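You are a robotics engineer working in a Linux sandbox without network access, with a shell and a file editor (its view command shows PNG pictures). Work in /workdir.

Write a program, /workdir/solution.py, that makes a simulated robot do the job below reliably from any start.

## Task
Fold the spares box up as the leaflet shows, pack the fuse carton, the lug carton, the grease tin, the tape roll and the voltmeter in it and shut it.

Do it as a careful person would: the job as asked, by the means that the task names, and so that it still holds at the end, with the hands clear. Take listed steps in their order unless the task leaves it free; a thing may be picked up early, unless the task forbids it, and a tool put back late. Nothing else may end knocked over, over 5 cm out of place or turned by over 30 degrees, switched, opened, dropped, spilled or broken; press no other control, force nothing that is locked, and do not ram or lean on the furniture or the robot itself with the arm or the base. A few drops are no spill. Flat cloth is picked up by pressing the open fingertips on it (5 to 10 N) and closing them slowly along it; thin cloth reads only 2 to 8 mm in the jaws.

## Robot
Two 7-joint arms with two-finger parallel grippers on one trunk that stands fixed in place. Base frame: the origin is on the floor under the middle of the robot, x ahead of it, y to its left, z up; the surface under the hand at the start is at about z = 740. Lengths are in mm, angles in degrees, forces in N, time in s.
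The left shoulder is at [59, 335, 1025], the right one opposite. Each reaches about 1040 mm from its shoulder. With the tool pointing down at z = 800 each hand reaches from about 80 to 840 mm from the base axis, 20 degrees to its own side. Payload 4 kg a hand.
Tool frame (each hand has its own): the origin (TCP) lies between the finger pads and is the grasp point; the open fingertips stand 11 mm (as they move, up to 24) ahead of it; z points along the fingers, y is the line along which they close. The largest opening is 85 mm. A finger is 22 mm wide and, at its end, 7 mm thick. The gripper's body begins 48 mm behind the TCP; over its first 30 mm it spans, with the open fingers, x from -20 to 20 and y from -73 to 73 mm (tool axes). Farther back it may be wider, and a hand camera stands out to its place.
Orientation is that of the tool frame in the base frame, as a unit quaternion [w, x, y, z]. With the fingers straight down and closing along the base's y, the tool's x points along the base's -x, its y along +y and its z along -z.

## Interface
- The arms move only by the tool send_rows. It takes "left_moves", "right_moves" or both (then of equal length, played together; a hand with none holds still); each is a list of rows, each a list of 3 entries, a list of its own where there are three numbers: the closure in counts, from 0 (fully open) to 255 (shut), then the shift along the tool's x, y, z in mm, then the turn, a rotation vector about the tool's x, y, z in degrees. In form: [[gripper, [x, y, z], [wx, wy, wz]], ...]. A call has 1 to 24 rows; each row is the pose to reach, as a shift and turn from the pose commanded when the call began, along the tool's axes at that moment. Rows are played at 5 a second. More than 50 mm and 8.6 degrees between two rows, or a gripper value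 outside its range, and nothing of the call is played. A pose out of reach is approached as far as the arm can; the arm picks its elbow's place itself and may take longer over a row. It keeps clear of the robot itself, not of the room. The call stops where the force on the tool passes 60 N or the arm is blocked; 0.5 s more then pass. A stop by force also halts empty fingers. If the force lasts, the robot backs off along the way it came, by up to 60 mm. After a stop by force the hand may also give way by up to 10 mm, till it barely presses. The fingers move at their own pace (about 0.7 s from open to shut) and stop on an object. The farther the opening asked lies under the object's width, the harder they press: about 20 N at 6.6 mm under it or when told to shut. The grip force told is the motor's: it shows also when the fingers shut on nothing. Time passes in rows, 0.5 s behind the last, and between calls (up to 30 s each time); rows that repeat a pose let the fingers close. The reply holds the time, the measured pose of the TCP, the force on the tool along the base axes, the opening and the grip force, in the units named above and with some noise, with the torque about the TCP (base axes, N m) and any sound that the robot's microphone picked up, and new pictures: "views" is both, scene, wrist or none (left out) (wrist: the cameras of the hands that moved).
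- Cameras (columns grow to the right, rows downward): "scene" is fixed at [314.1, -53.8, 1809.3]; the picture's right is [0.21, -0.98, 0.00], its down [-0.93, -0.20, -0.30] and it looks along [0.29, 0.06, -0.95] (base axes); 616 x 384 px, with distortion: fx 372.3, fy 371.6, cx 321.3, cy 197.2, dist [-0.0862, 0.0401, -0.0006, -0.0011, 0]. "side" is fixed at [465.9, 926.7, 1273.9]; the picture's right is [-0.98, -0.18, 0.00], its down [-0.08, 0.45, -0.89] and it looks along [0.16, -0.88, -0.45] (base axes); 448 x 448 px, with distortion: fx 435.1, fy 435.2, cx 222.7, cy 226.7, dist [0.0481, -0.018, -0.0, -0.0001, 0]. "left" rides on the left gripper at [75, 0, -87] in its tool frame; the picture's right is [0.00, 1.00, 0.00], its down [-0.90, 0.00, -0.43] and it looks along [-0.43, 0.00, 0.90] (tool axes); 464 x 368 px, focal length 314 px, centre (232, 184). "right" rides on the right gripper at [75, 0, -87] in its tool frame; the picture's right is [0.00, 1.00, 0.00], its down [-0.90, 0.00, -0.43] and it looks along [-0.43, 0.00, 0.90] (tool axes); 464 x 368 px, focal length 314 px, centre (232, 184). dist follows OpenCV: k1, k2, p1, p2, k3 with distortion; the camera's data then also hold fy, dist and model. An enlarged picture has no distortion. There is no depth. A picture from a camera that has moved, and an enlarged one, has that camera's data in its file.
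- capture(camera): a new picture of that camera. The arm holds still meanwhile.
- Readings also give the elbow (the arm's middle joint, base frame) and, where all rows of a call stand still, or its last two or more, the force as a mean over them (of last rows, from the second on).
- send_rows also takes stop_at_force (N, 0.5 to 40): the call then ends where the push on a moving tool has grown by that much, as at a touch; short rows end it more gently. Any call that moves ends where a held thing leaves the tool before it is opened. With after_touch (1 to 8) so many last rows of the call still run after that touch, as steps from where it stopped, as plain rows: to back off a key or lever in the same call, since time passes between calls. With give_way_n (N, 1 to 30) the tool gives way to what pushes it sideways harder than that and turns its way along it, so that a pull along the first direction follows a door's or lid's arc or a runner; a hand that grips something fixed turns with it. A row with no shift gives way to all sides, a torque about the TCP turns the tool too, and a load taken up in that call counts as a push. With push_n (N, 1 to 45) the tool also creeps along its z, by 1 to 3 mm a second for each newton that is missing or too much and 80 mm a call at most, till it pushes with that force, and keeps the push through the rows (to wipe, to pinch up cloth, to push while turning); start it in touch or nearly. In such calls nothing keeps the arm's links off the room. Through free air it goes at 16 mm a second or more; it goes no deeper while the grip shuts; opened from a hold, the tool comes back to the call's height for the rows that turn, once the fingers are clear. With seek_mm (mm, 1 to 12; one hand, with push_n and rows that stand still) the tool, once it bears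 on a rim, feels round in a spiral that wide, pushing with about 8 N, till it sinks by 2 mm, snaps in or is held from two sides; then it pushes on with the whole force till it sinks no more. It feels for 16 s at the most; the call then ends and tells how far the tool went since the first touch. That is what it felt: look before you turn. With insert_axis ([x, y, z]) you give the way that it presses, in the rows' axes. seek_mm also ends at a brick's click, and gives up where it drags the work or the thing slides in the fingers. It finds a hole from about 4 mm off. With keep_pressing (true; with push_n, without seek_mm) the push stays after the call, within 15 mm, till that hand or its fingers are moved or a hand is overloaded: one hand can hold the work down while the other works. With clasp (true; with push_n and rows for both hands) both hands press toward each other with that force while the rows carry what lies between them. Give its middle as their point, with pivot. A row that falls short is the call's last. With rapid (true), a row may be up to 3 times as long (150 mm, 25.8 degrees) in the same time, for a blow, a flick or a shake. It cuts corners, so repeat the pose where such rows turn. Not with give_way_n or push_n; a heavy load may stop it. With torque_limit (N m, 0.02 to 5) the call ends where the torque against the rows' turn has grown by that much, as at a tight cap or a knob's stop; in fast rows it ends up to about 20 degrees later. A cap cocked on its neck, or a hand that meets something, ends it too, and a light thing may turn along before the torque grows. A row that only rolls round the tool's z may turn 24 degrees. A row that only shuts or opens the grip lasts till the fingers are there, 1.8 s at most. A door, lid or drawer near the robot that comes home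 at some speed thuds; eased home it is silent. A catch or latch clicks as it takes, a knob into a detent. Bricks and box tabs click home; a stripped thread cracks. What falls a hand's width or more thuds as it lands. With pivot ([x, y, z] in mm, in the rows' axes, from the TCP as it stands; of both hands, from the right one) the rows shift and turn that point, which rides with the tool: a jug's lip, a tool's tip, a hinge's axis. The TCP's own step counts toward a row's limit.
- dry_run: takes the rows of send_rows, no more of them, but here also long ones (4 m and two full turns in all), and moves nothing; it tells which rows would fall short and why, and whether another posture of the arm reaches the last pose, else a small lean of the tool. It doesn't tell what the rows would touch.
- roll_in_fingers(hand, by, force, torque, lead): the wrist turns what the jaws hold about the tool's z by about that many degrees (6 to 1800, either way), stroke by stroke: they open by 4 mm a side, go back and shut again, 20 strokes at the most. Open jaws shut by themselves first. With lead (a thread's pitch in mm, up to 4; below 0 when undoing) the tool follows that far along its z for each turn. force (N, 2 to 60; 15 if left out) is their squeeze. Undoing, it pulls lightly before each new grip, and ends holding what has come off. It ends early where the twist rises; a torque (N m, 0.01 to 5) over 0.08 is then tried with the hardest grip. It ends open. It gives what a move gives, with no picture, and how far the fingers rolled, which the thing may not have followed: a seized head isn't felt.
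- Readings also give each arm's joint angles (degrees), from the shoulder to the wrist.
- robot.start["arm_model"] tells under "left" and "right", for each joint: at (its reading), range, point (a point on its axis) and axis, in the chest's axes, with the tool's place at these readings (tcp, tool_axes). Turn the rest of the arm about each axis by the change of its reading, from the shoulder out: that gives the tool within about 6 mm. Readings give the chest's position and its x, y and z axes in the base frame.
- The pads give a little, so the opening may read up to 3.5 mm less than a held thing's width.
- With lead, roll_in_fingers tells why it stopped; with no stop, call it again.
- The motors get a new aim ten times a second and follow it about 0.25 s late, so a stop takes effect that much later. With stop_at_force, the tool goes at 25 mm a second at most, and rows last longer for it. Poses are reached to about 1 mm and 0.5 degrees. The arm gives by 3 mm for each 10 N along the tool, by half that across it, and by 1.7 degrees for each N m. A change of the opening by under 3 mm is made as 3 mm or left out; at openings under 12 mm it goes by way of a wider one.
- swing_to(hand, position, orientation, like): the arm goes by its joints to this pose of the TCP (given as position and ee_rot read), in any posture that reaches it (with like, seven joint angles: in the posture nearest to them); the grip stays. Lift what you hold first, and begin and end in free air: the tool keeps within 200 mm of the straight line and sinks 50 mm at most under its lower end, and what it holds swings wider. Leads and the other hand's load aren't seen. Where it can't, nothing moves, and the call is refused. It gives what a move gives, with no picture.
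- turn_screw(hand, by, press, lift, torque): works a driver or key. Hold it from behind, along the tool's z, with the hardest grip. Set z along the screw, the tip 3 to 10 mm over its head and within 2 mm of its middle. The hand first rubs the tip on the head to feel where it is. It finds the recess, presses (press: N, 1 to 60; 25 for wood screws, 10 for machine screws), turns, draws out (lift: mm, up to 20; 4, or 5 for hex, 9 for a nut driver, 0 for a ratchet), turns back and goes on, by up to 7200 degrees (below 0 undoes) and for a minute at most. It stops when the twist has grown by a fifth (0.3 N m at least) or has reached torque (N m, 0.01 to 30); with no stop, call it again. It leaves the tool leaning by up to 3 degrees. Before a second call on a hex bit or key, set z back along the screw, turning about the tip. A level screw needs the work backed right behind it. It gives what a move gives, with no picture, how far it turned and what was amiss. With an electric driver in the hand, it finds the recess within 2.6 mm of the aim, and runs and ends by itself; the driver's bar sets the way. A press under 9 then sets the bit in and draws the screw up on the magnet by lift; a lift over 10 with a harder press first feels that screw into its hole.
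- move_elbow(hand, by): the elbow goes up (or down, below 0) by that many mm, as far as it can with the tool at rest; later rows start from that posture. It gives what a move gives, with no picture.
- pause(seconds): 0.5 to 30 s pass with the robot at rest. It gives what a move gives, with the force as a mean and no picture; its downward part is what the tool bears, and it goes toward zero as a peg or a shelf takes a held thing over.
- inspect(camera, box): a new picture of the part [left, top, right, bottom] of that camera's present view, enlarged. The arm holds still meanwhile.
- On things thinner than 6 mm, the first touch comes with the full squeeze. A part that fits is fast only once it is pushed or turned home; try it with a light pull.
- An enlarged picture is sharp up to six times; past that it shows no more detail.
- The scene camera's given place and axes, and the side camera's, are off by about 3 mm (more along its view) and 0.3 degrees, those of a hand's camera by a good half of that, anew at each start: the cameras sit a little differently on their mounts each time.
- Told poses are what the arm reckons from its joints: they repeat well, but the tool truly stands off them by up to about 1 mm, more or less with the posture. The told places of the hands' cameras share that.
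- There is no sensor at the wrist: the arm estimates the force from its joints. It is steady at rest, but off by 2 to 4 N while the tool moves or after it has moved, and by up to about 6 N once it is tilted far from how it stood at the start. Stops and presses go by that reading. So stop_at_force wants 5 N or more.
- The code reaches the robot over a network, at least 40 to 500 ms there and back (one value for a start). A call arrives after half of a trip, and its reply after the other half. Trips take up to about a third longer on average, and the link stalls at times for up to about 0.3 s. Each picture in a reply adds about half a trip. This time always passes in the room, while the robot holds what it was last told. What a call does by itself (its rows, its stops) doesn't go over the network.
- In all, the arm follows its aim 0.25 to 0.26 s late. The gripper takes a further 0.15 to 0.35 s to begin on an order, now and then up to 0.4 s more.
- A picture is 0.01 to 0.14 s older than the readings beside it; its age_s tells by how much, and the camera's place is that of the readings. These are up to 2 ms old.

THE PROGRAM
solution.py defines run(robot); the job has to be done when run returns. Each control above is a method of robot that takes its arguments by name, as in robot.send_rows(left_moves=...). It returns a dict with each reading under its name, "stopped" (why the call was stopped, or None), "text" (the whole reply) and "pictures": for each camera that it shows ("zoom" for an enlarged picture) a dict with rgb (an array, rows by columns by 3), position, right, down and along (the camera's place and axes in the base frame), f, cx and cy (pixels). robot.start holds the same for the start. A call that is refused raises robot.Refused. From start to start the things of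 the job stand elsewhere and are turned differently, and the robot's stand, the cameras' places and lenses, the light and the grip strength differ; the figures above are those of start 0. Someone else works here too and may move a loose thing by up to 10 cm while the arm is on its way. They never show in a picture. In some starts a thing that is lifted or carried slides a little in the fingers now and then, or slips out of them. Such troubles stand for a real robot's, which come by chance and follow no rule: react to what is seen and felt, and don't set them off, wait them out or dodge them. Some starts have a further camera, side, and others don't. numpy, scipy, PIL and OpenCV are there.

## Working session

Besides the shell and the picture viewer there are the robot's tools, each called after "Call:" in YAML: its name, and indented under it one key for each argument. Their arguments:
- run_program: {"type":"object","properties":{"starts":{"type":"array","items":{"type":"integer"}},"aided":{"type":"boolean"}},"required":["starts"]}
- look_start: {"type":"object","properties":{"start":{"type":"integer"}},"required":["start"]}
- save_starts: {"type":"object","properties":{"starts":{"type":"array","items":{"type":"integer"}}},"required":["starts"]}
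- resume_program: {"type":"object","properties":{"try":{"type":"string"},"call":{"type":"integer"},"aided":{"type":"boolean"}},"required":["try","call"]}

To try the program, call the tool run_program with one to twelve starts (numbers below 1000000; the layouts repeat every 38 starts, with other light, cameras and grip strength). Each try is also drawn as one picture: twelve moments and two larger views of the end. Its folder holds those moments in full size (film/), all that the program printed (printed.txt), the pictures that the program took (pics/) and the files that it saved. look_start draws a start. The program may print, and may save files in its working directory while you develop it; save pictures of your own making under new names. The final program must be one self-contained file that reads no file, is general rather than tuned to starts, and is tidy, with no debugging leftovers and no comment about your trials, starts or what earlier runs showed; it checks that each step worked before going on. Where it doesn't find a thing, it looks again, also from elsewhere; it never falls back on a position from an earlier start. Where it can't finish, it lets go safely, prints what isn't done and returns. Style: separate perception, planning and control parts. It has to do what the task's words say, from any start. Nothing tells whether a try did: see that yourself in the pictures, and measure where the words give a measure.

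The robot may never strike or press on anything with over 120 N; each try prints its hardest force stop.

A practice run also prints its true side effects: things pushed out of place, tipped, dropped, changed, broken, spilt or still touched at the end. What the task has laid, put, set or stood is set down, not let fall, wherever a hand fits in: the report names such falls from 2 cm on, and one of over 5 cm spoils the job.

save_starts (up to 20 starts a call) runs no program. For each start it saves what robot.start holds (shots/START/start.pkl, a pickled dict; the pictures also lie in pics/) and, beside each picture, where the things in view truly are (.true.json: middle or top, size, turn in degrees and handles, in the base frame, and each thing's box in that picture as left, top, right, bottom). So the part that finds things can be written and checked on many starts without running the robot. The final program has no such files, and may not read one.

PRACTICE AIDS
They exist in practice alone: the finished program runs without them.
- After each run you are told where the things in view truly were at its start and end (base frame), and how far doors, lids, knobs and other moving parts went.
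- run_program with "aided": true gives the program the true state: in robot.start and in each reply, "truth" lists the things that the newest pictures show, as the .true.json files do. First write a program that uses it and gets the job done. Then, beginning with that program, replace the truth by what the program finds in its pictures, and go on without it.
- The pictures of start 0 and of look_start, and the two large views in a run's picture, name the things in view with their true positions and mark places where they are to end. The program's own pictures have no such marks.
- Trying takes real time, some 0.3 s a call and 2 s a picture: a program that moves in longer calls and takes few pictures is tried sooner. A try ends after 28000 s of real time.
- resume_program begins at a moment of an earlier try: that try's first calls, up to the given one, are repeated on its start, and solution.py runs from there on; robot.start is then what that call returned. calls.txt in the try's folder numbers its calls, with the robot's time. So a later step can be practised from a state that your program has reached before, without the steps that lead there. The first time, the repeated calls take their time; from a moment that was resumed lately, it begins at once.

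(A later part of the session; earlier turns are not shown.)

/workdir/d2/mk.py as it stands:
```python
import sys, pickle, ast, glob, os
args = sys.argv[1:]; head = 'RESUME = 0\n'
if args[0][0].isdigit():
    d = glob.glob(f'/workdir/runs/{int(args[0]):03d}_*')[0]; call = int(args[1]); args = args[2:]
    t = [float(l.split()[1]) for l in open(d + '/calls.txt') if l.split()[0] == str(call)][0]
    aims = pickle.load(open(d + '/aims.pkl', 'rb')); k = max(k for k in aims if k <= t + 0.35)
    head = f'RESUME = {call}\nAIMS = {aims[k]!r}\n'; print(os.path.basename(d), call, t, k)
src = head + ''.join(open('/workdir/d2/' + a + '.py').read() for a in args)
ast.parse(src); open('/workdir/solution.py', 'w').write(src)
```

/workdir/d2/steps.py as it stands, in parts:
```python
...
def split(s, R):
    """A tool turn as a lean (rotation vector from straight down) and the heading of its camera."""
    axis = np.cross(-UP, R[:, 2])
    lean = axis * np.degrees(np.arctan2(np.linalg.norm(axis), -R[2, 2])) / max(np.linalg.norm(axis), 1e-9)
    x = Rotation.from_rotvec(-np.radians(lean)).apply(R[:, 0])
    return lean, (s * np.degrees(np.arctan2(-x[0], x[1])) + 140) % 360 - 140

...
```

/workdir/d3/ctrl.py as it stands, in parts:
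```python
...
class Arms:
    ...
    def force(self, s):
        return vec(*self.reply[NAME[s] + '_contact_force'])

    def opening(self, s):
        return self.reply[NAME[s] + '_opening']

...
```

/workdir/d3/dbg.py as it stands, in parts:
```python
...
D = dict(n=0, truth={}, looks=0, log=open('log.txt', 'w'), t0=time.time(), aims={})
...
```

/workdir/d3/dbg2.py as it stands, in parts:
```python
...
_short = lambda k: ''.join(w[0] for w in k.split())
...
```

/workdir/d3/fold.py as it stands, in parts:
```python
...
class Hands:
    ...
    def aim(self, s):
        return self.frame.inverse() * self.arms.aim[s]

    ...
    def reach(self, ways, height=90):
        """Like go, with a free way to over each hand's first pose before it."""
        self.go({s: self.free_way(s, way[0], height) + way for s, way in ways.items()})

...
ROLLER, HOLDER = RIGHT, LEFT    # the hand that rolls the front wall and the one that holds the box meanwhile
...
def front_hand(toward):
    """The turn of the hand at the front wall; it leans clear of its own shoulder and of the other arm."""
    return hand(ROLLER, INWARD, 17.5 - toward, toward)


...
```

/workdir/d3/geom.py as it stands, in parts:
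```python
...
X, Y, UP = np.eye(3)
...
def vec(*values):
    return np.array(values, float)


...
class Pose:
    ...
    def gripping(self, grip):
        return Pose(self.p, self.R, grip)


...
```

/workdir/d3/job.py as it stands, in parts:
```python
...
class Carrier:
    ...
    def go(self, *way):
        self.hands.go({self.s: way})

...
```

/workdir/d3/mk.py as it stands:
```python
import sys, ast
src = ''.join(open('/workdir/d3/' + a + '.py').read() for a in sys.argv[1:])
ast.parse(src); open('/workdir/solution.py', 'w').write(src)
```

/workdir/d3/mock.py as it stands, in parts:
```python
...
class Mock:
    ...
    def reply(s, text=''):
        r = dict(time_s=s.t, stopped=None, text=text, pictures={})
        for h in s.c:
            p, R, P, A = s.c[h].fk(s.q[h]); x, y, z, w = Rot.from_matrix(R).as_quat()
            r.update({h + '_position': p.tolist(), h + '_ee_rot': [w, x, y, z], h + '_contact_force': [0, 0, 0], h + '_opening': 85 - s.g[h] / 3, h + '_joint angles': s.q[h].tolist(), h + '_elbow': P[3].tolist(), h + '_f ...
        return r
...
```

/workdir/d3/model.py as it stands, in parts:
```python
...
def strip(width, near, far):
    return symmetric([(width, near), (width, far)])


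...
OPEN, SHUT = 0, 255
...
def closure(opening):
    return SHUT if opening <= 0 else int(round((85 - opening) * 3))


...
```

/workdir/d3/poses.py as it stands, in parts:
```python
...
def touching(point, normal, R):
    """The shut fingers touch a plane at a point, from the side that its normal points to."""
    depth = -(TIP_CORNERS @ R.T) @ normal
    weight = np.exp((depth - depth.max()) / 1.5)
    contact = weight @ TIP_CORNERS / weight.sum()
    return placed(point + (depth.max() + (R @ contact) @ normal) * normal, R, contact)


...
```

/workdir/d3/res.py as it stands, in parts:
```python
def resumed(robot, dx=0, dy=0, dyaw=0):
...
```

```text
truly, at the end (base frame, mm): spares box middle [496.0, -51.0, 741.0], turned -91.0 degrees; fuse carton middle [466.0, -96.0, 752.0], turned 90.0 degrees; spares box inside top [497.0, -51.0, 743.0], turned -91.0 degrees; lug carton middle [466.0, -10.0, 753.0], turned -90.0 degrees; grease tin middle [520.0, 9.0, 752.0], turned -123.0 degrees; tape roll middle [522.0, -49.0, 752.0], turned -11.0 degrees; voltmeter middle [519.0, -113.0, 753.0], turned -1.0 degrees; spares box right back ear middle [566.0, -128.0, 764.0], turned to 89.5 degrees (shut 90.0, open 0.0); spares box left back ear middle [568.0, 24.0, 764.0], turned to 89.5 degrees (shut 90.0, open 0.0); spares box right lid wing middle [498.0, -147.0, 766.0], turned to 93.7 degrees (shut 90.0, open 0.0); spares box left lid wing middle [501.0, 45.0, 766.0], turned to 94.1 degrees (shut 90.0, open 0.0); spares box right side middle [494.0, -152.0, 764.0], turned to 89.5 degrees (shut 90.0, open 0.0); spares box left side middle [497.0, 51.0, 764.0], turned to 89.6 degrees (shut 90.0, open 0.0); spares box lid middle [502.0, -51.0, 783.0], turned to 93.7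 degrees (shut 90.0, open 0.0); spares box back wall middle [570.0, -52.0, 764.0], turned to 89.0 degrees (shut 90.0, open 0.0); spares box left front ear middle [426.0, 23.0, 764.0], turned to 89.6 degrees (shut 90.0, open 0.0)
truly, parts that move: spares box right side turns from 90 (shut) to 0 (open) degrees: 0 at the start, -0.1 to 146.7 on the way, 89.5 at the end; spares box right back ear turns from 90 (shut) to 0 (open) degrees: 0 at the start, -27.9 to 150.9 on the way, 89.5 at the end; spares box left front ear turns from 90 (shut) to 0 (open) degrees: -0 at the start, -31.3 to 152.5 on the way, 89.6 at the end; spares box right front ear turns from 90 (shut) to 0 (open) degrees: -0 at the start, -27.9 to 152.4 on the way, 89.6 at the end; spares box inner wall turns from 90 (shut) to 0 (open) degrees: 0 at the start, 0 to 108.8 on the way, 94.6 at the end; spares box wall top turns from 90 (shut) to 0 (open) degrees: -0 at the start, -0 to 96.3 on the way, 84.5 at the end; spares box right lid wing turns from 90 (shut) to 0 (open) degrees: 0 at the start, 0 to 162.7 on the way, 93.7 at the end; spares box left side turns from 90 (shut) to 0 (open) degrees: 0 at the start, -0.1 to 147.6 on the way, 89.6 at the end
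#123 253s send_ L(-101,32,11) F(0,-0,4) op3 j-13,3,75,-29 R(-64,-64,11) F(-2,0,-1) op25 j-34,27,23,33 lfe=90 ls=90 lbe=87 iw=62 fw=89 wt=96 rfe=90 B499,-52,742/-90/0 stopped in row 11 (right hand): the held thing left the tool; the commanded pose is now the measured one
The box is folded, packed and shut.

start 73: the program ran to its end; ended at 412 s after 218 calls; force stops 0; side effects: none; picture: runs/052_start73/film.png
truly, at the start (base frame, mm): spares box middle [446.0, -69.0, 741.0], turned -118.0 degrees; fuse carton middle [456.0, 209.0, 749.0], turned 32.0 degrees; spares box inside top [448.0, -70.0, 743.0], turned -118.0 degrees; lug carton middle [665.0, 176.0, 750.0], turned 44.0 degrees; grease tin middle [498.0, 293.0, 749.0], turned -129.0 degrees; tape roll middle [457.0, -318.0, 749.0], turned -47.0 degrees; voltmeter middle [551.0, -361.0, 750.0], turned 169.0 degrees; spares box right back ear middle [474.0, -223.0, 741.0], turned to 0.0 degrees (shut 90.0, open 0.0); spares box back wall middle [532.0, -114.0, 741.0], turned to -0.0 degrees (shut 90.0, open 0.0); spares box right lid wing middle [563.0, -258.0, 741.0], turned to 0.0 degrees (shut 90.0, open 0.0); spares box lid middle [613.0, -156.0, 741.0], turned to -0.0 degrees (shut 90.0, open 0.0); spares box right side middle [389.0, -179.0, 741.0], turned to 0.0 degrees (shut 90.0, open 0.0); spares box lid flap middle [691.0, -196.0, 741.0], turned to 0.0 degrees (shut 90.0, open 0.0); spares box left back ear middle [589.0, -3.0, 741.0], turned to 0.0 degrees (shut 90.0, open 0.0); spares box left lid wing middle [669.0, -56.0, 741.0], turned to 0.0 degrees (shut 90.0, open 0.0); spares box right front ear middle [301.0, -133.0, 741.0], turned to -0.0 degrees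 (shut 90.0, open 0.0)
truly, at the end (base frame, mm): spares box middle [495.0, -66.0, 741.0], turned -89.0 degrees; fuse carton middle [464.0, -110.0, 752.0], turned 90.0 degrees; spares box inside top [497.0, -66.0, 743.0], turned -89.0 degrees; lug carton middle [465.0, -24.0, 753.0], turned 91.0 degrees; grease tin middle [517.0, -5.0, 752.0], turned -134.0 degrees; tape roll middle [520.0, -62.0, 752.0], turned -46.0 degrees; voltmeter middle [519.0, -125.0, 753.0], turned -180.0 degrees; spares box left back ear middle [565.0, 11.0, 764.0], turned to 89.5 degrees (shut 90.0, open 0.0); spares box right back ear middle [567.0, -141.0, 764.0], turned to 89.5 degrees (shut 90.0, open 0.0); spares box left lid wing middle [498.0, 32.0, 766.0], turned to 89.3 degrees (shut 90.0, open 0.0); spares box right lid wing middle [500.0, -163.0, 766.0], turned to 87.6 degrees (shut 90.0, open 0.0); spares box left side middle [494.0, 36.0, 764.0], turned to 89.7 degrees (shut 90.0, open 0.0); spares box right side middle [496.0, -167.0, 764.0], turned to 89.4 degrees (shut 90.0, open 0.0); spares box lid middle [501.0, -66.0, 784.0], turned to 93.0 degrees (shut 90.0, open 0.0); spares box back wall middle [570.0, -65.0, 764.0], turned to 89.4 degrees (shut 90.0, open 0.0); spares box left front ear middle [424.0, 7.0, 764.0], turned to 89.6 degrees (shut 90.0, open 0.0)
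truly, parts that move: spares box right back ear turns from 90 (shut) to 0 (open) degrees: 0 at the start, -27.9 to 152.3 on the way, 89.5 at the end; spares box back wall turns from 90 (shut) to 0 (open) degrees: -0 at the start, -0.2 to 90.5 on the way, 89.4 at the end; spares box right lid wing turns from 90 (shut) to 0 (open) degrees: 0 at the start, 0 to 146.7 on the way, 87.6 at the end; spares box lid turns from 90 (shut) to 0 (open) degrees: -0 at the start, -0.5 to 93 on the way, 93 at the end; spares box right side turns from 90 (shut) to 0 (open) degrees: 0 at the start, -0.2 to 146.7 on the way, 89.4 at the end; spares box lid flap turns from 90 (shut) to 0 (open) degrees: 0 at the start, 0 to 109.5 on the way, 87 at the end; spares box left back ear turns from 90 (shut) to 0 (open) degrees: 0 at the start, -27.9 to 152.5 on the way, 89.5 at the end; spares box left lid wing turns from 90 (shut) to 0 (open) degrees: 0 at the start, 0 to 155.8 on the way, 89.3 at the end
The box is folded, packed and shut.

start 74: the program ran to its end; ended at 485 s after 252 calls; force stops 0; side effects: none; picture: runs/052_start74/film.png
truly, at the start (base frame, mm): spares box middle [388.0, 59.0, 741.0], turned -70.0 degrees; fuse carton middle [338.0, 369.0, 749.0], turned -144.0 degrees; spares box inside top [389.0, 59.0, 743.0], turned -70.0 degrees; lug carton middle [455.0, 334.0, 750.0], turned -81.0 degrees; grease tin middle [533.0, 362.0, 749.0], turned 73.0 degrees; tape roll middle [511.0, -224.0, 749.0], turned 70.0 degrees; voltmeter middle [585.0, -46.0, 750.0], turned 17.0 degrees; spares box right back ear middle [521.0, -24.0, 741.0], turned to 0.0 degrees (shut 90.0, open 0.0); spares box right side middle [431.0, -58.0, 741.0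], turned to 0.0 degrees (shut 90.0, open 0.0); spares box right lid wing middle [607.0, 19.0, 741.0], turned to 0.0 degrees (shut 90.0, open 0.0); spares box right front ear middle [338.0, -92.0, 741.0], turned to -0.0 degrees (shut 90.0, open 0.0); spares box back wall middle [478.0, 93.0, 741.0], turned to -0.0 degrees (shut 90.0, open 0.0); spares box lid middle [564.0, 125.0, 741.0], turned to -0.0 degrees (shut 90.0, open 0.0); spares box left lid wing middle [527.0, 232.0, 741.0], turned to 0.0 degrees (shut 90.0, open 0.0); spares box left back ear middle [435.0, 209.0, 741.0], turned to 0.0 degrees (shut 90.0, open 0.0); leaflet middle [788.0, 419.0, 873.0], turned -89.0 degrees
truly, at the end (base frame, mm): spares box middle [494.0, -59.0, 741.0], turned -88.0 degrees; fuse carton middle [466.0, -105.0, 752.0], turned -88.0 degrees; spares box inside top [496.0, -59.0, 743.0], turned -88.0 degrees; lug carton middle [464.0, -19.0, 753.0], turned -88.0 degrees; grease tin middle [515.0, 1.0, 752.0], turned 85.0 degrees; tape roll middle [520.0, -57.0, 752.0], turned 74.0 degrees; voltmeter middle [521.0, -120.0, 753.0], turned 2.0 degrees; spares box right back ear middle [568.0, -132.0, 764.0], turned to 89.5 degrees (shut 90.0, open 0.0); spares box left back ear middle [562.0, 20.0, 764.0], turned to 89.5 degrees (shut 90.0, open 0.0); spares box right lid wing middle [501.0, -156.0, 766.0], turned to 87.6 degrees (shut 90.0, open 0.0); spares box left lid wing middle [494.0, 38.0, 766.0], turned to 90.0 degrees (shut 90.0, open 0.0); spares box right side middle [498.0, -160.0, 764.0], turned to 89.5 degrees (shut 90.0, open 0.0); spares box left side middle [490.0, 43.0, 764.0], turned to 89.9 degrees (shut 90.0, open 0.0); spares box lid middle [500.0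, -59.0, 783.0], turned to 93.4 degrees (shut 90.0, open 0.0); spares box back wall middle [569.0, -56.0, 764.0], turned to 89.2 degrees (shut 90.0, open 0.0); spares box left front ear middle [421.0, 11.0, 764.0], turned to 89.6 degrees (shut 90.0, open 0.0)
truly, parts that move: spares box right back ear turns from 90 (shut) to 0 (open) degrees: 0 at the start, -29.3 to 152.2 on the way, 89.5 at the end; spares box right side turns from 90 (shut) to 0 (open) degrees: 0 at the start, -0.1 to 147.1 on the way, 89.5 at the end; spares box right lid wing turns from 90 (shut) to 0 (open) degrees: 0 at the start, 0 to 148.5 on the way, 87.6 at the end; spares box right front ear turns from 90 (shut) to 0 (open) degrees: -0 at the start, -29.3 to 153.1 on the way, 89.6 at the end; spares box back wall turns from 90 (shut) to 0 (open) degrees: -0 at the start, -0.1 to 90.5 on the way, 89.2 at the end; spares box lid turns from 90 (shut) to 0 (open) degrees: -0 at the start, -0.5 to 93.4 on the way, 93.4 at the end; spares box left lid wing turns from 90 (shut) to 0 (open) degrees: 0 at the start, 0 to 156.8 on the way, 90 at the end; spares box left back ear turns from 90 (shut) to 0 (open) degrees: 0 at the start, -28.4 to 152.5 on the way, 89.5 at the end
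#115 246s send_ L(-101,33,10) F(-0,1,2) op3 j-13,3,74,-30 R(-64,-62,8) F(-0,1,-1) op30 j-34,27,23,34 lfe=90 ls=91 lbe=88 iw=76 fw=88 wt=79 rfe=89 B496,-52,744/-89/1 stopped in row 8 (right hand): the held thing left the tool; the commanded pose is now the measured one
The box is folded, packed and shut.

start 75: the program ran to its end; ended at 430 s after 230 calls; force stops 0; side effects: none; picture: runs/052_start75/film.png
truly, at the start (base frame, mm): spares box middle [526.0, 6.0, 741.0], turned -97.0 degrees; fuse carton middle [423.0, 236.0, 749.0], turned 136.0 degrees; spares box inside top [528.0, 6.0, 743.0], turned -97.0 degrees; lug carton middle [685.0, 242.0, 750.0], turned 65.0 degrees; grease tin middle [516.0, 264.0, 749.0], turned -108.0 degrees; tape roll middle [499.0, -290.0, 749.0], turned -110.0 degrees; voltmeter middle [388.0, -213.0, 750.0], turned 110.0 degrees; spares box right side middle [510.0, -117.0, 741.0], turned to 0.0 degrees (shut 90.0, open 0.0); spares box right back ear middle [605.0, -129.0, 741.0], turned to 0.0 degrees (shut 90.0, open 0.0); spares box right front ear middle [411.0, -104.0, 741.0], turned to -0.0 degrees (shut 90.0, open 0.0); spares box left side middle [542.0, 129.0, 741.0], turned to 0.0 degrees (shut 90.0, open 0.0); spares box left front ear middle [444.0, 142.0, 741.0], turned to -0.0 degrees (shut 90.0, open 0.0); spares box left back ear middle [637.0, 116.0, 741.0], turned to 0.0 degrees (shut 90.0, open 0.0); spares box right lid wing middle [701.0, -132.0, 741.0], turned to 0.0 degrees (shut 90.0, open 0.0); leaflet middle [890.0, 379.0, 873.0], turned -87.0 degrees; spares box front wall middle [430.0, 19.0, 741.0], turned to -0.0 degrees (shut 90.0, open 0.0)
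truly, at the end (base frame, mm): spares box middle [489.0, -44.0, 741.0], turned -89.0 degrees; fuse carton middle [460.0, -89.0, 752.0], turned -88.0 degrees; spares box inside top [491.0, -44.0, 743.0], turned -89.0 degrees; lug carton middle [458.0, -3.0, 753.0], turned 91.0 degrees; grease tin middle [510.0, 17.0, 752.0], turned -112.0 degrees; tape roll middle [513.0, -41.0, 752.0], turned -108.0 degrees; voltmeter middle [516.0, -104.0, 753.0], turned 2.0 degrees; spares box right back ear middle [561.0, -119.0, 764.0], turned to 89.6 degrees (shut 90.0, open 0.0); spares box left back ear middle [558.0, 34.0, 764.0], turned to 89.6 degrees (shut 90.0, open 0.0); spares box right lid wing middle [494.0, -141.0, 766.0], turned to 89.3 degrees (shut 90.0, open 0.0); spares box left lid wing middle [490.0, 53.0, 766.0], turned to 90.2 degrees (shut 90.0, open 0.0); spares box right side middle [491.0, -146.0, 764.0], turned to 89.4 degrees (shut 90.0, open 0.0); spares box left side middle [487.0, 58.0, 764.0], turned to 89.8 degrees (shut 90.0, open 0.0); spares box lid middle [494.0, -44.0, 783.0], turned to 92.7 degrees (shut 90.0, open 0.0); spares box back wall middle [563.0, -42.0, 764.0], turned to 90.0 degrees (shut 90.0, open 0.0); spares box right front ear middle [420.0, -118.0, 764.0], turned to 89.6 degrees (shut 90.0, open 0.0)
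truly, parts that move: spares box right side turns from 90 (shut) to 0 (open) degrees: 0 at the start, -0.1 to 147.1 on the way, 89.4 at the end; spares box right back ear turns from 90 (shut) to 0 (open) degrees: 0 at the start, -29 to 151.9 on the way, 89.6 at the end; spares box right front ear turns from 90 (shut) to 0 (open) degrees: -0 at the start, -29.1 to 152.1 on the way, 89.6 at the end; spares box left side turns from 90 (shut) to 0 (open) degrees: 0 at the start, -0.1 to 147 on the way, 89.8 at the end; spares box left front ear turns from 90 (shut) to 0 (open) degrees: -0 at the start, -29 to 152.4 on the way, 89.6 at the end; spares box left back ear turns from 90 (shut) to 0 (open) degrees: 0 at the start, -28.9 to 153.8 on the way, 89.6 at the end; spares box right lid wing turns from 90 (shut) to 0 (open) degrees: 0 at the start, 0 to 156.3 on the way, 89.3 at the end; spares box front wall turns from 90 (shut) to 0 (open) degrees: -0 at the start, -0 to 90.8 on the way, 89.4 at the end
#93 204s send_ L(-101,31,10) F(-1,-0,2) op3 j-9,0,74,-26 R(-62,-71,10) F(0,1,2) op9 j-33,25,23,32 lfe=90 ls=90 lbe=88 iw=103 fw=90 wt=78 rfe=90 B497,-41,742/-91/0 stopped in row 22 (right hand): the held thing left the tool; the commanded pose is now the measured one
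The box is folded, packed and shut.

start 90: the program ran to its end; ended at 425 s after 220 calls; force stops 0; side effects: none; picture: runs/052_start90/film.png
truly, at the start (base frame, mm): spares box middle [578.0, -54.0, 741.0], turned -122.0 degrees; fuse carton middle [526.0, 195.0, 749.0], turned 166.0 degrees; spares box inside top [579.0, -54.0, 743.0], turned -122.0 degrees; lug carton middle [487.0, 292.0, 750.0], turned 45.0 degrees; grease tin middle [708.0, 192.0, 749.0], turned -16.0 degrees; tape roll middle [584.0, -288.0, 749.0], turned -77.0 degrees; voltmeter middle [658.0, -382.0, 750.0], turned -11.0 degrees; spares box right front ear middle [428.0, -107.0, 741.0], turned to -0.0 degrees (shut 90.0, open 0.0); spares box right side middle [513.0, -159.0, 741.0], turned to 0.0 degrees (shut 90.0, open 0.0); spares box inner wall middle [452.0, 24.0, 741.0], turned to 0.0 degrees (shut 90.0, open 0.0); spares box left front ear middle [558.0, 104.0, 741.0], turned to -0.0 degrees (shut 90.0, open 0.0); spares box wall top middle [473.0, 11.0, 741.0], turned to -0.0 degrees (shut 90.0, open 0.0); spares box front wall middle [496.0, -3.0, 741.0], turned to -0.0 degrees (shut 90.0, open 0.0); spares box right back ear middle [595.0, -209.0, 741.0], turned to 0.0 degrees (shut 90.0, open 0.0); spares box left side middle [643.0, 52.0, 741.0], turned to 0.0 degrees (shut 90.0, open 0.0); spares box back wall middle [660.0, -104.0, 741.0], turned to -0.0 degrees (shut 90.0, open 0.0)
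truly, at the end (base frame, mm): spares box middle [490.0, -65.0, 741.0], turned -90.0 degrees; fuse carton middle [458.0, -109.0, 752.0], turned -90.0 degrees; spares box inside top [491.0, -65.0, 743.0], turned -90.0 degrees; lug carton middle [455.0, -23.0, 753.0], turned 90.0 degrees; grease tin middle [510.0, -5.0, 752.0], turned -18.0 degrees; tape roll middle [513.0, -61.0, 752.0], turned -75.0 degrees; voltmeter middle [512.0, -124.0, 753.0], turned 0.0 degrees; spares box left back ear middle [560.0, 12.0, 764.0], turned to 89.5 degrees (shut 90.0, open 0.0); spares box right back ear middle [561.0, -141.0, 764.0], turned to 89.5 degrees (shut 90.0, open 0.0); spares box left lid wing middle [493.0, 32.0, 766.0], turned to 90.8 degrees (shut 90.0, open 0.0); spares box right lid wing middle [494.0, -162.0, 766.0], turned to 91.4 degrees (shut 90.0, open 0.0); spares box left side middle [489.0, 37.0, 764.0], turned to 89.7 degrees (shut 90.0, open 0.0); spares box right side middle [490.0, -167.0, 764.0], turned to 89.5 degrees (shut 90.0, open 0.0); spares box lid middle [496.0, -65.0, 783.0], turned to 94.0 degrees (shut 90.0, open 0.0); spares box back wall middle [564.0, -65.0, 764.0], turned to 88.6 degrees (shut 90.0, open 0.0); spares box left front ear middle [418.0, 7.0, 764.0], turned to 89.6 degrees (shut 90.0, open 0.0)
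truly, parts that move: spares box right front ear turns from 90 (shut) to 0 (open) degrees: -0 at the start, -31.1 to 149.7 on the way, 89.6 at the end; spares box right side turns from 90 (shut) to 0 (open) degrees: 0 at the start, -0.2 to 147.5 on the way, 89.5 at the end; spares box inner wall turns from 90 (shut) to 0 (open) degrees: 0 at the start, 0 to 108.9 on the way, 94.4 at the end; spares box left front ear turns from 90 (shut) to 0 (open) degrees: -0 at the start, -27.9 to 150.8 on the way, 89.6 at the end; spares box wall top turns from 90 (shut) to 0 (open) degrees: -0 at the start, -0 to 96.5 on the way, 84.7 at the end; spares box front wall turns from 90 (shut) to 0 (open) degrees: -0 at the start, -0 to 90.8 on the way, 89.4 at the end; spares box right back ear turns from 90 (shut) to 0 (open) degrees: 0 at the start, -31.1 to 151.9 on the way, 89.5 at the end; spares box left side turns from 90 (shut) to 0 (open) degrees: 0 at the start, -0.2 to 146.7 on the way, 89.7 at the end
#73 182s send_ L(-102,31,11) F(2,-3,2) op3 j-10,1,76,-28 R(-65,-61,10) F(1,0,0) op32 j-39,34,25,27 lfe=90 ls=90 lbe=88 iw=54 fw=88 wt=96 rfe=90 B500,-62,741/-90/0 stopped in row 7 (right hand): the held thing left the tool; the commanded pose is now the measured one
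#74 185s send_ L(-102,29,10) F(3,-3,2) op3 j-10,0,76,-28 R(-63,-65,10) F(1,1,-0) op24 j-38,35,24,27 lfe=90 ls=90 lbe=88 iw=67 fw=89 wt=93 rfe=90 B499,-62,742/-91/0 stopped in row 9 (right hand): the held thing left the tool; the commanded pose is now the measured one
The box is folded, packed and shut.

start 101: the program ran to its end; ended at 450 s after 251 calls; force stops 0; side effects: none; picture: runs/052_start101/film.png
truly, at the start (base frame, mm): spares box middle [530.0, 17.0, 741.0], turned -113.0 degrees; fuse carton middle [394.0, 241.0, 749.0], turned -117.0 degrees; spares box inside top [531.0, 17.0, 743.0], turned -113.0 degrees; lug carton middle [588.0, 285.0, 750.0], turned 106.0 degrees; grease tin middle [499.0, 292.0, 749.0], turned 27.0 degrees; tape roll middle [493.0, -270.0, 749.0], turned -99.0 degrees; voltmeter middle [409.0, -160.0, 750.0], turned -88.0 degrees; spares box right side middle [481.0, -97.0, 741.0], turned to 0.0 degrees (shut 90.0, open 0.0); spares box right front ear middle [390.0, -58.0, 741.0], turned to -0.0 degrees (shut 90.0, open 0.0); spares box right back ear middle [569.0, -134.0, 741.0], turned to 0.0 degrees (shut 90.0, open 0.0); spares box front wall middle [441.0, 55.0, 741.0], turned to -0.0 degrees (shut 90.0, open 0.0); spares box wall top middle [417.0, 65.0, 741.0], turned to -0.0 degrees (shut 90.0, open 0.0); spares box left front ear middle [487.0, 170.0, 741.0], turned to -0.0 degrees (shut 90.0, open 0.0); spares box inner wall middle [393.0, 75.0, 741.0], turned to 0.0 degrees (shut 90.0, open 0.0); spares box back wall middle [619.0, -21.0, 741.0], turned to -0.0 degrees (shut 90.0, open 0.0); spares box right lid wing middle [661.0, -163.0, 741.0], turned to 0.0 degrees (shut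 90.0, open 0.0)
truly, at the end (base frame, mm): spares box middle [497.0, -54.0, 741.0], turned -89.0 degrees; fuse carton middle [467.0, -99.0, 752.0], turned -89.0 degrees; spares box inside top [499.0, -54.0, 743.0], turned -89.0 degrees; lug carton middle [465.0, -13.0, 753.0], turned 91.0 degrees; grease tin middle [520.0, 6.0, 752.0], turned 24.0 degrees; tape roll middle [523.0, -52.0, 752.0], turned -101.0 degrees; voltmeter middle [522.0, -115.0, 753.0], turned -180.0 degrees; spares box left back ear middle [567.0, 23.0, 764.0], turned to 89.6 degrees (shut 90.0, open 0.0); spares box right back ear middle [569.0, -129.0, 764.0], turned to 89.6 degrees (shut 90.0, open 0.0); spares box left lid wing middle [499.0, 43.0, 766.0], turned to 88.6 degrees (shut 90.0, open 0.0); spares box right lid wing middle [502.0, -152.0, 766.0], turned to 87.6 degrees (shut 90.0, open 0.0); spares box left side middle [496.0, 48.0, 764.0], turned to 89.5 degrees (shut 90.0, open 0.0); spares box right side middle [499.0, -156.0, 764.0], turned to 89.4 degrees (shut 90.0, open 0.0); spares box lid middle [502.0, -54.0, 783.0], turned to 92.8 degrees (shut 90.0, open 0.0); spares box back wall middle [572.0, -53.0, 764.0], turned to 90.0 degrees (shut 90.0, open 0.0); spares box left front ear middle [426.0, 18.0, 764.0], turned to 89.6 degrees (shut 90.0, open 0.0)
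truly, parts that move: spares box right side turns from 90 (shut) to 0 (open) degrees: 0 at the start, -0.1 to 146.9 on the way, 89.4 at the end; spares box right front ear turns from 90 (shut) to 0 (open) degrees: -0 at the start, -28.5 to 153.3 on the way, 89.6 at the end; spares box right back ear turns from 90 (shut) to 0 (open) degrees: 0 at the start, -28.4 to 150.4 on the way, 89.6 at the end; spares box front wall turns from 90 (shut) to 0 (open) degrees: -0 at the start, -0 to 90.8 on the way, 89.4 at the end; spares box wall top turns from 90 (shut) to 0 (open) degrees: -0 at the start, -0 to 88.1 on the way, 81.5 at the end; spares box left front ear turns from 90 (shut) to 0 (open) degrees: -0 at the start, -30 to 152.2 on the way, 89.6 at the end; spares box inner wall turns from 90 (shut) to 0 (open) degrees: 0 at the start, 0 to 109.1 on the way, 97.5 at the end; spares box back wall turns from 90 (shut) to 0 (open) degrees: -0 at the start, -0.2 to 90.5 on the way, 90 at the end
#114 226s send_ L(-101,34,10) F(-1,-1,1) op3 j-9,-0,75,-27 R(-64,-66,11) F(1,2,-2) op20 j-34,27,22,33 lfe=90 ls=90 lbe=88 iw=85 fw=88 wt=81 rfe=90 B496,-51,742/-90/0 stopped in row 15 (right hand): the held thing left the tool; the commanded pose is now the measured one
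The box is folded, packed and shut.

start 102: the program ran to its end; ended at 464 s after 252 calls; force stops 0; side effects: none; picture: runs/052_start102/film.png
truly, at the start (base frame, mm): spares box middle [540.0, 87.0, 741.0], turned -102.0 degrees; fuse carton middle [462.0, 419.0, 749.0], turned 171.0 degrees; spares box inside top [541.0, 87.0, 743.0], turned -102.0 degrees; lug carton middle [586.0, 330.0, 750.0], turned 120.0 degrees; grease tin middle [464.0, 315.0, 749.0], turned -59.0 degrees; tape roll middle [416.0, -107.0, 749.0], turned 122.0 degrees; voltmeter middle [558.0, -128.0, 750.0], turned -36.0 degrees; spares box right side middle [513.0, -34.0, 741.0], turned to 0.0 degrees (shut 90.0, open 0.0); spares box right back ear middle [608.0, -54.0, 741.0], turned to 0.0 degrees (shut 90.0, open 0.0); spares box right front ear middle [416.0, -13.0, 741.0], turned to -0.0 degrees (shut 90.0, open 0.0); spares box right lid wing middle [703.0, -64.0, 741.0], turned to 0.0 degrees (shut 90.0, open 0.0); spares box back wall middle [634.0, 67.0, 741.0], turned to -0.0 degrees (shut 90.0, open 0.0); spares box front wall middle [445.0, 108.0, 741.0], turned to -0.0 degrees (shut 90.0, open 0.0); spares box lid middle [724.0, 48.0, 741.0], turned to 0.0 degrees (shut 90.0, open 0.0); spares box wall top middle [420.0, 113.0, 741.0], turned to -0.0 degrees (shut 90.0, open 0.0); spares box left front ear middle [469.0, 229.0, 741.0], turned to -0.0 degrees (shut 90.0, open 0.0)
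truly, at the end (base frame, mm): spares box middle [498.0, -61.0, 741.0], turned -90.0 degrees; fuse carton middle [468.0, -107.0, 752.0], turned -90.0 degrees; spares box inside top [500.0, -61.0, 743.0], turned -90.0 degrees; lug carton middle [469.0, -21.0, 753.0], turned 90.0 degrees; grease tin middle [522.0, -3.0, 752.0], turned -63.0 degrees; tape roll middle [522.0, -60.0, 752.0], turned 121.0 degrees; voltmeter middle [521.0, -124.0, 753.0], turned 0.0 degrees; spares box right back ear middle [569.0, -138.0, 764.0], turned to 89.5 degrees (shut 90.0, open 0.0); spares box left back ear middle [569.0, 14.0, 764.0], turned to 89.5 degrees (shut 90.0, open 0.0); spares box left lid wing middle [503.0, 35.0, 766.0], turned to 92.9 degrees (shut 90.0, open 0.0); spares box right lid wing middle [502.0, -158.0, 766.0], turned to 91.0 degrees (shut 90.0, open 0.0); spares box left side middle [499.0, 40.0, 764.0], turned to 90.1 degrees (shut 90.0, open 0.0); spares box right side middle [497.0, -163.0, 764.0], turned to 89.5 degrees (shut 90.0, open 0.0); spares box lid middle [504.0, -61.0, 783.0], turned to 94.1 degrees (shut 90.0, open 0.0); spares box back wall middle [573.0, -62.0, 764.0], turned to 88.6 degrees (shut 90.0, open 0.0); spares box left front ear middle [428.0, 12.0, 764.0], turned to 89.6 degrees (shut 90.0, open 0.0)
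truly, parts that move: spares box right side turns from 90 (shut) to 0 (open) degrees: 0 at the start, -0.1 to 146.7 on the way, 89.5 at the end; spares box right back ear turns from 90 (shut) to 0 (open) degrees: 0 at the start, -27.9 to 152.8 on the way, 89.5 at the end; spares box right front ear turns from 90 (shut) to 0 (open) degrees: -0 at the start, -27.9 to 152.6 on the way, 89.6 at the end; spares box right lid wing turns from 90 (shut) to 0 (open) degrees: 0 at the start, 0 to 159.1 on the way, 91 at the end; spares box back wall turns from 90 (shut) to 0 (open) degrees: -0 at the start, -0.1 to 90.5 on the way, 88.6 at the end; spares box front wall turns from 90 (shut) to 0 (open) degrees: -0 at the start, -0 to 90.8 on the way, 89.4 at the end; spares box lid turns from 90 (shut) to 0 (open) degrees: 0 at the start, -0.5 to 94.1 on the way, 94.1 at the end; spares box wall top turns from 90 (shut) to 0 (open) degrees: -0 at the start, -0 to 93 on the way, 83.5 at the end
#115 236s send_ L(-101,32,9) F(-2,-2,1) op3 j-8,-2,76,-26 R(-63,-63,11) F(-1,2,1) op25 j-34,27,23,33 lfe=90 ls=90 lbe=87 iw=66 fw=89 wt=93 rfe=90 B501,-51,742/-91/0 stopped in row 11 (right hand): the held thing left the tool; the commanded pose is now the measured one
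The box is folded, packed and shut.
```

```bash
cd /workdir; cat > tmp/sm.py <<'E'
import sys,glob,re,collections
for d in sorted(glob.glob(f'runs/{sys.argv[1]}_start*')):
    L=open(d+'/log.txt').read().split('\n')
    c=collections.Counter(l.split()[1] for l in L if l.startswith('> '))
    usual=dict(plan_route=1,tilt_by_edge=1,tilt_by_side=1,fold_side=2,fold_ear=4,roll_front_wall=1,squeeze_front_wall=1,press_tabs=1,fold_flap=1,fold_wing=2,lower_lid=1,tuck_flap=1)
    dr=max([float(x) for l in L if l.startswith('  drift') for x in l.split()[1:]] or [0])
    q=min(int(m) for l in L if 'look_at_box' in l for m in re.findall(r' q(\d+)',l))
    F=max(sum(float(v)**2 for v in m.split(','))**.5 for l in L for m in re.findall(r'F\(([-\d,]+)\)',l))
    print(d[5:],{k:v for k,v in c.items() if v!=usual.get(k)},'drift',dr,'F%.0f'%F,[l.split('heard:')[1].strip() for l in L if 'heard' in l], 'False' if any('look_at_box' in l and ' False' in l for l in L) else '')
E
python tmp/sm.py 052; sed -n '/> squeeze_front_wall/,/> fold_flap/p' runs/052_start70/log.txt | sed 's/ j[-0-9,]*//g' | cut -c1-200; ls pics tmp | head -60
```

```text
052_start101 {'parking': 2, 'plan_grasp': 7, 'slide_blank': 1} drift 1.4 F37 ['click, click'] 
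052_start102 {'parking': 2, 'plan_grasp': 7, 'slide_blank': 1} drift 1.0 F34 ['click, click'] 
052_start42 {'parking': 1, 'plan_grasp': 6, 'slide_blank': 1} drift 1.7 F30 ['click, click'] 
052_start67 {'slide_blank': 1, 'plan_grasp': 5} drift 1.9 F33 ['click, click'] 
052_start68 {'slide_blank': 1, 'plan_grasp': 5} drift 1.5 F30 ['click, click'] 
052_start69 {'parking': 2, 'plan_grasp': 7, 'slide_blank': 1} drift 1.3 F29 ['click, click'] 
052_start70 {'parking': 1, 'plan_grasp': 6, 'slide_blank': 1, 'squeeze_front_wall': 2, 'withdraw': 1} drift 1.7 F30 ['click, click'] 
052_start72 {'parking': 3, 'plan_grasp': 8, 'slide_blank': 1} drift 1.4 F30 ['click, click'] 
052_start73 {'slide_blank': 1, 'plan_grasp': 6} drift 1.5 F30 ['click, click'] 
052_start74 {'parking': 2, 'plan_grasp': 7, 'slide_blank': 1} drift 1.1 F32 ['click, click'] 
052_start75 {'parking': 1, 'plan_grasp': 6, 'slide_blank': 1} drift 1.4 F31 ['click, click'] 
052_start90 {'slide_blank': 1, 'plan_grasp': 6} drift 2.2 F29 ['click, click'] 
> squeeze_front_wall
#93 194s send_ L(-102,33,8) F(-3,-2,16) op3 R(-65,-56,9) F(-2,2,3) op43 lfe=89 ls=90 lbe=86 iw=46 fw=87 wt=89 rfe=89 B499,-51,741/-90/0 
#94 198s send_ L(-103,32,7) F(-0,-0,-1) op3 R(-65,-66,13) F(-1,-0,0) op21 lfe=90 ls=90 lbe=86 iw=77 wt=86 fw=88 rfe=90 B496,-52,742/-91/0 stopped in row 15 (right hand): the held thing left the tool; 
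#95 200s send_ L(-102,33,7) F(-1,-3,16) op3 R(-66,-68,13) F(-3,3,4) op15 lfe=90 ls=90 lbe=86 iw=99 wt=73 fw=89 rfe=90 B497,-52,741/-90/0 
#96 203s send_ L(-102,33,7) F(-1,-3,16) op3 R(-66,-69,13) F(-2,2,4) op14 lfe=90 ls=90 lbe=86 iw=103 wt=71 fw=89 rfe=90 B497,-52,741/-90/0 
#97 207s send_ L(-102,33,6) F(-0,1,15) op3 R(-66,-124,89) F(0,1,-1) op61 ls=90 lbe=86 wt=50 iw=57 lfe=87 fw=51 rfe=86 B500,-52,741/-90/0 
> withdraw
#98 209s send_ L(-102,33,6) F(0,-0,-2) op23 R(-66,-123,88) F(0,1,-1) op81 lbe=86 ls=84 lfe=87 wt=50 iw=57 fw=50 rfe=86 B500,-52,741/-90/0 
#99 210s send_ L(-104,40,29) F(1,-2,-2) op23 R(-71,-138,120) F(0,2,0) op81 lbe=86 ls=84 lfe=87 wt=50 iw=57 fw=50 B500,-52,741/-90/0 
#100 211s send_ L(-104,40,130) F(1,-3,-2) op23 R(-70,-138,130) F(-0,1,-0) op81 lbe=86 ls=84 iw=57 wt=50 lfe=87 fw=50 rfe=86 B500,-52,741/-90/0 
#101 215s send_ L(-103,57,190) F(-1,-1,-0) R(97,56,190) F(-2,1,1) rbe=87 lbe=86 rs=84 ls=84 rfe=86 lfe=87 iw=57 B500,-52,741/-90/0 
  drift 1.2 1.2
look16 #103 215s/405 look_at_box B(498,-52,270)e(-2,-0,-0) True q55 fw=52/50 wt=82/50 iw=97/57 ls=84/84 rs=92/84 clicks=0 [0.6]
#104 220s send_ L(-102,31,10) F(0,-0,-0) op50 R(-63,-121,95) F(-1,1,-1) ls=84 lbe=86 iw=57 wt=50 lfe=87 fw=50 rfe=86 B500,-52,741/-90/0 
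#105 221s send_ L(-102,32,10) F(0,-0,-0) op3 R(-64,-120,95) F(-1,1,-0) ls=90 lbe=86 iw=57 wt=50 lfe=87 fw=50 rfe=86 B499,-53,742/-90/0 
#106 222s send_ L(-101,32,7) F(-3,-5,20) op3 R(-64,-120,95) F(-1,0,-0) ls=90 lbe=86 iw=57 wt=50 lfe=87 fw=50 rfe=86 B499,-53,741/-90/0 
> squeeze_front_wall
#107 225s send_ L(-102,32,7) F(-2,-4,17) op3 R(-64,-56,8) F(0,-2,4) op43 lfe=89 ls=90 lbe=86 iw=72 fw=87 wt=61 rfe=89 B500,-54,741/-90/0 
#108 228s send_ L(-102,32,7) F(2,-1,0) op3 R(-64,-61,7) F(0,-1,0) op30 lfe=90 ls=90 lbe=86 iw=93 fw=88 wt=61 rfe=89 B500,-54,742/-90/0 stopped in row 8 (right hand): the held thing left the tool; the 
#109 232s send_ L(-103,31,6) F(-1,-4,18) op3 R(-63,-72,11) F(0,3,2) op9 lfe=90 ls=90 lbe=86 iw=110 fw=90 wt=70 rfe=90 B500,-55,741/-91/0 
#110 235s send_ L(-103,31,6) F(-0,-4,18) op3 R(-63,-73,11) F(0,-0,1) op46 lfe=90 ls=90 lbe=86 iw=105 fw=90 wt=73 rfe=90 B500,-55,741/-91/0 
> press_tabs
#111 238s send_ L(-103,31,6) F(-0,-4,17) op3 R(-12,-72,63) F(1,-1,-1) wt=83 ls=90 lbe=86 iw=96 fw=89 lfe=90 rfe=90 rs=89 B500,-55,741/-91/0  heard: click, click
#112 240s send_ L(-103,32,9) F(1,-1,-2) op40 R(-12,-71,63) F(1,-1,-0) wt=83 ls=90 lbe=86 iw=96 fw=89 lfe=90 rfe=90 rs=89 B499,-54,741/-90/0 
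#113 244s send_ L(-102,59,190) F(-2,-1,-1) R(99,59,190) F(-1,0,0) rbe=87 lbe=86 rs=89 ls=90 rfe=90 lfe=90 wt=83 B499,-54,741/-90/0 
  drift 0.9 0.7
look17 #115 244s/465 look_at_box B(499,-54,270)e(0,0,-0) True q61 fw=87/89 wt=82/83 iw=97/96 ls=89/90 rs=95/89 clicks=2 [0.6]
> fold_flap
pics:

tmp:
a.png
blank.png
c1.py
c2.py
e1.py
e10.py
e11.py
e12.py
e13.py
e2.py
e3.py
e4.py
e5.py
e6.py
e7.py
e8.py
e9.py
geo.py
lib.py
m0.png
m18.png
m2.sh
m27.png
m36.png
m9.png
mont.py
ov.py
p1.txt
p2.txt
pack.py
rect.py
show.py
sm.py
stitch.py
t1.py
t2.py
t3.py
t4.py
```

View /workdir/runs/052_start42/film.png

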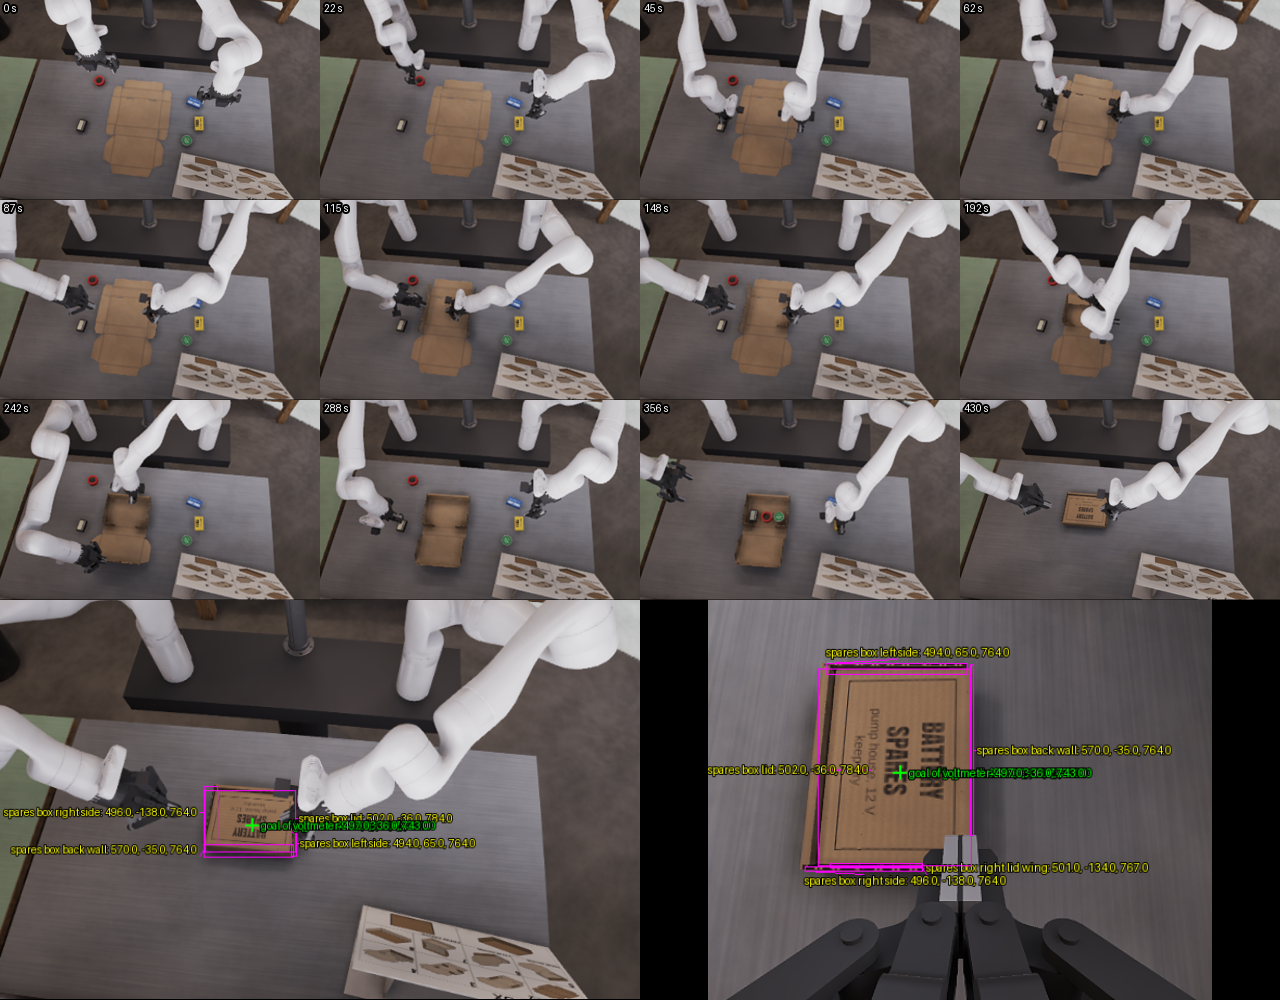

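```bash
cd /workdir; ls runs | head -8; ls runs/001*/pics | head -20; ls tmp/*.png dev d2; cat > d3/r1.py <<'E'

def st(tag, job):
    T = D['truth']; a = {k[11:]: t['now'] for k, t in T.items() if 'now' in t}
    print(tag, *(f"{_short(k)}={a.get(k)}" for k in ('front wall', 'wall top', 'inner wall')), job.arms.opening(ROLLER), job.arms.reply['right_finger_force'], job.arms.force(ROLLER), job.arms.clicks)

def run(robot):
    job = resumed(robot)
    h = job.hands
    job.arms.aim[HOLDER] = job.arms.aim[HOLDER].gripping(SHUT)
    st('start', job)
    a = h.aim(ROLLER)
    for w in (2, 2, 13, 45):
        h.go({ROLLER: [a.gripping(closure(w))] * 5}); st(f'w{w}', job)
    h.reach({ROLLER: [touching(vec(0, -70, 56), UP, front_hand(0))]}, 75)
    for z in (45, 42, 39, 36, 33, 30, 27, 60):
        h.go({ROLLER: [touching(vec(0, -70, z), UP, front_hand(0))] * 3}); st(f'z{z}', job)
E
python d3/mk.py geom model see poses plan ctrl fold job dbg dbg2 res r1
```

```text
003_start0
004_start4
005_start4
006_start4
007_start4
008_start4
009_start4
010_start4
tmp/a.png
tmp/blank.png
tmp/m0.png
tmp/m18.png
tmp/m27.png
tmp/m36.png
tmp/m9.png

d2:
ctrl.py
dbg.py
e1.py
fold.py
geom.py
mk.py
mk.sh
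steps.py

dev:
e1.py
e2.py
e3.py
e4.py
e5.py
e6.py
kin.py
lib0.py
mk.shls: cannot access 'runs/001*/pics': No such file or directory
```

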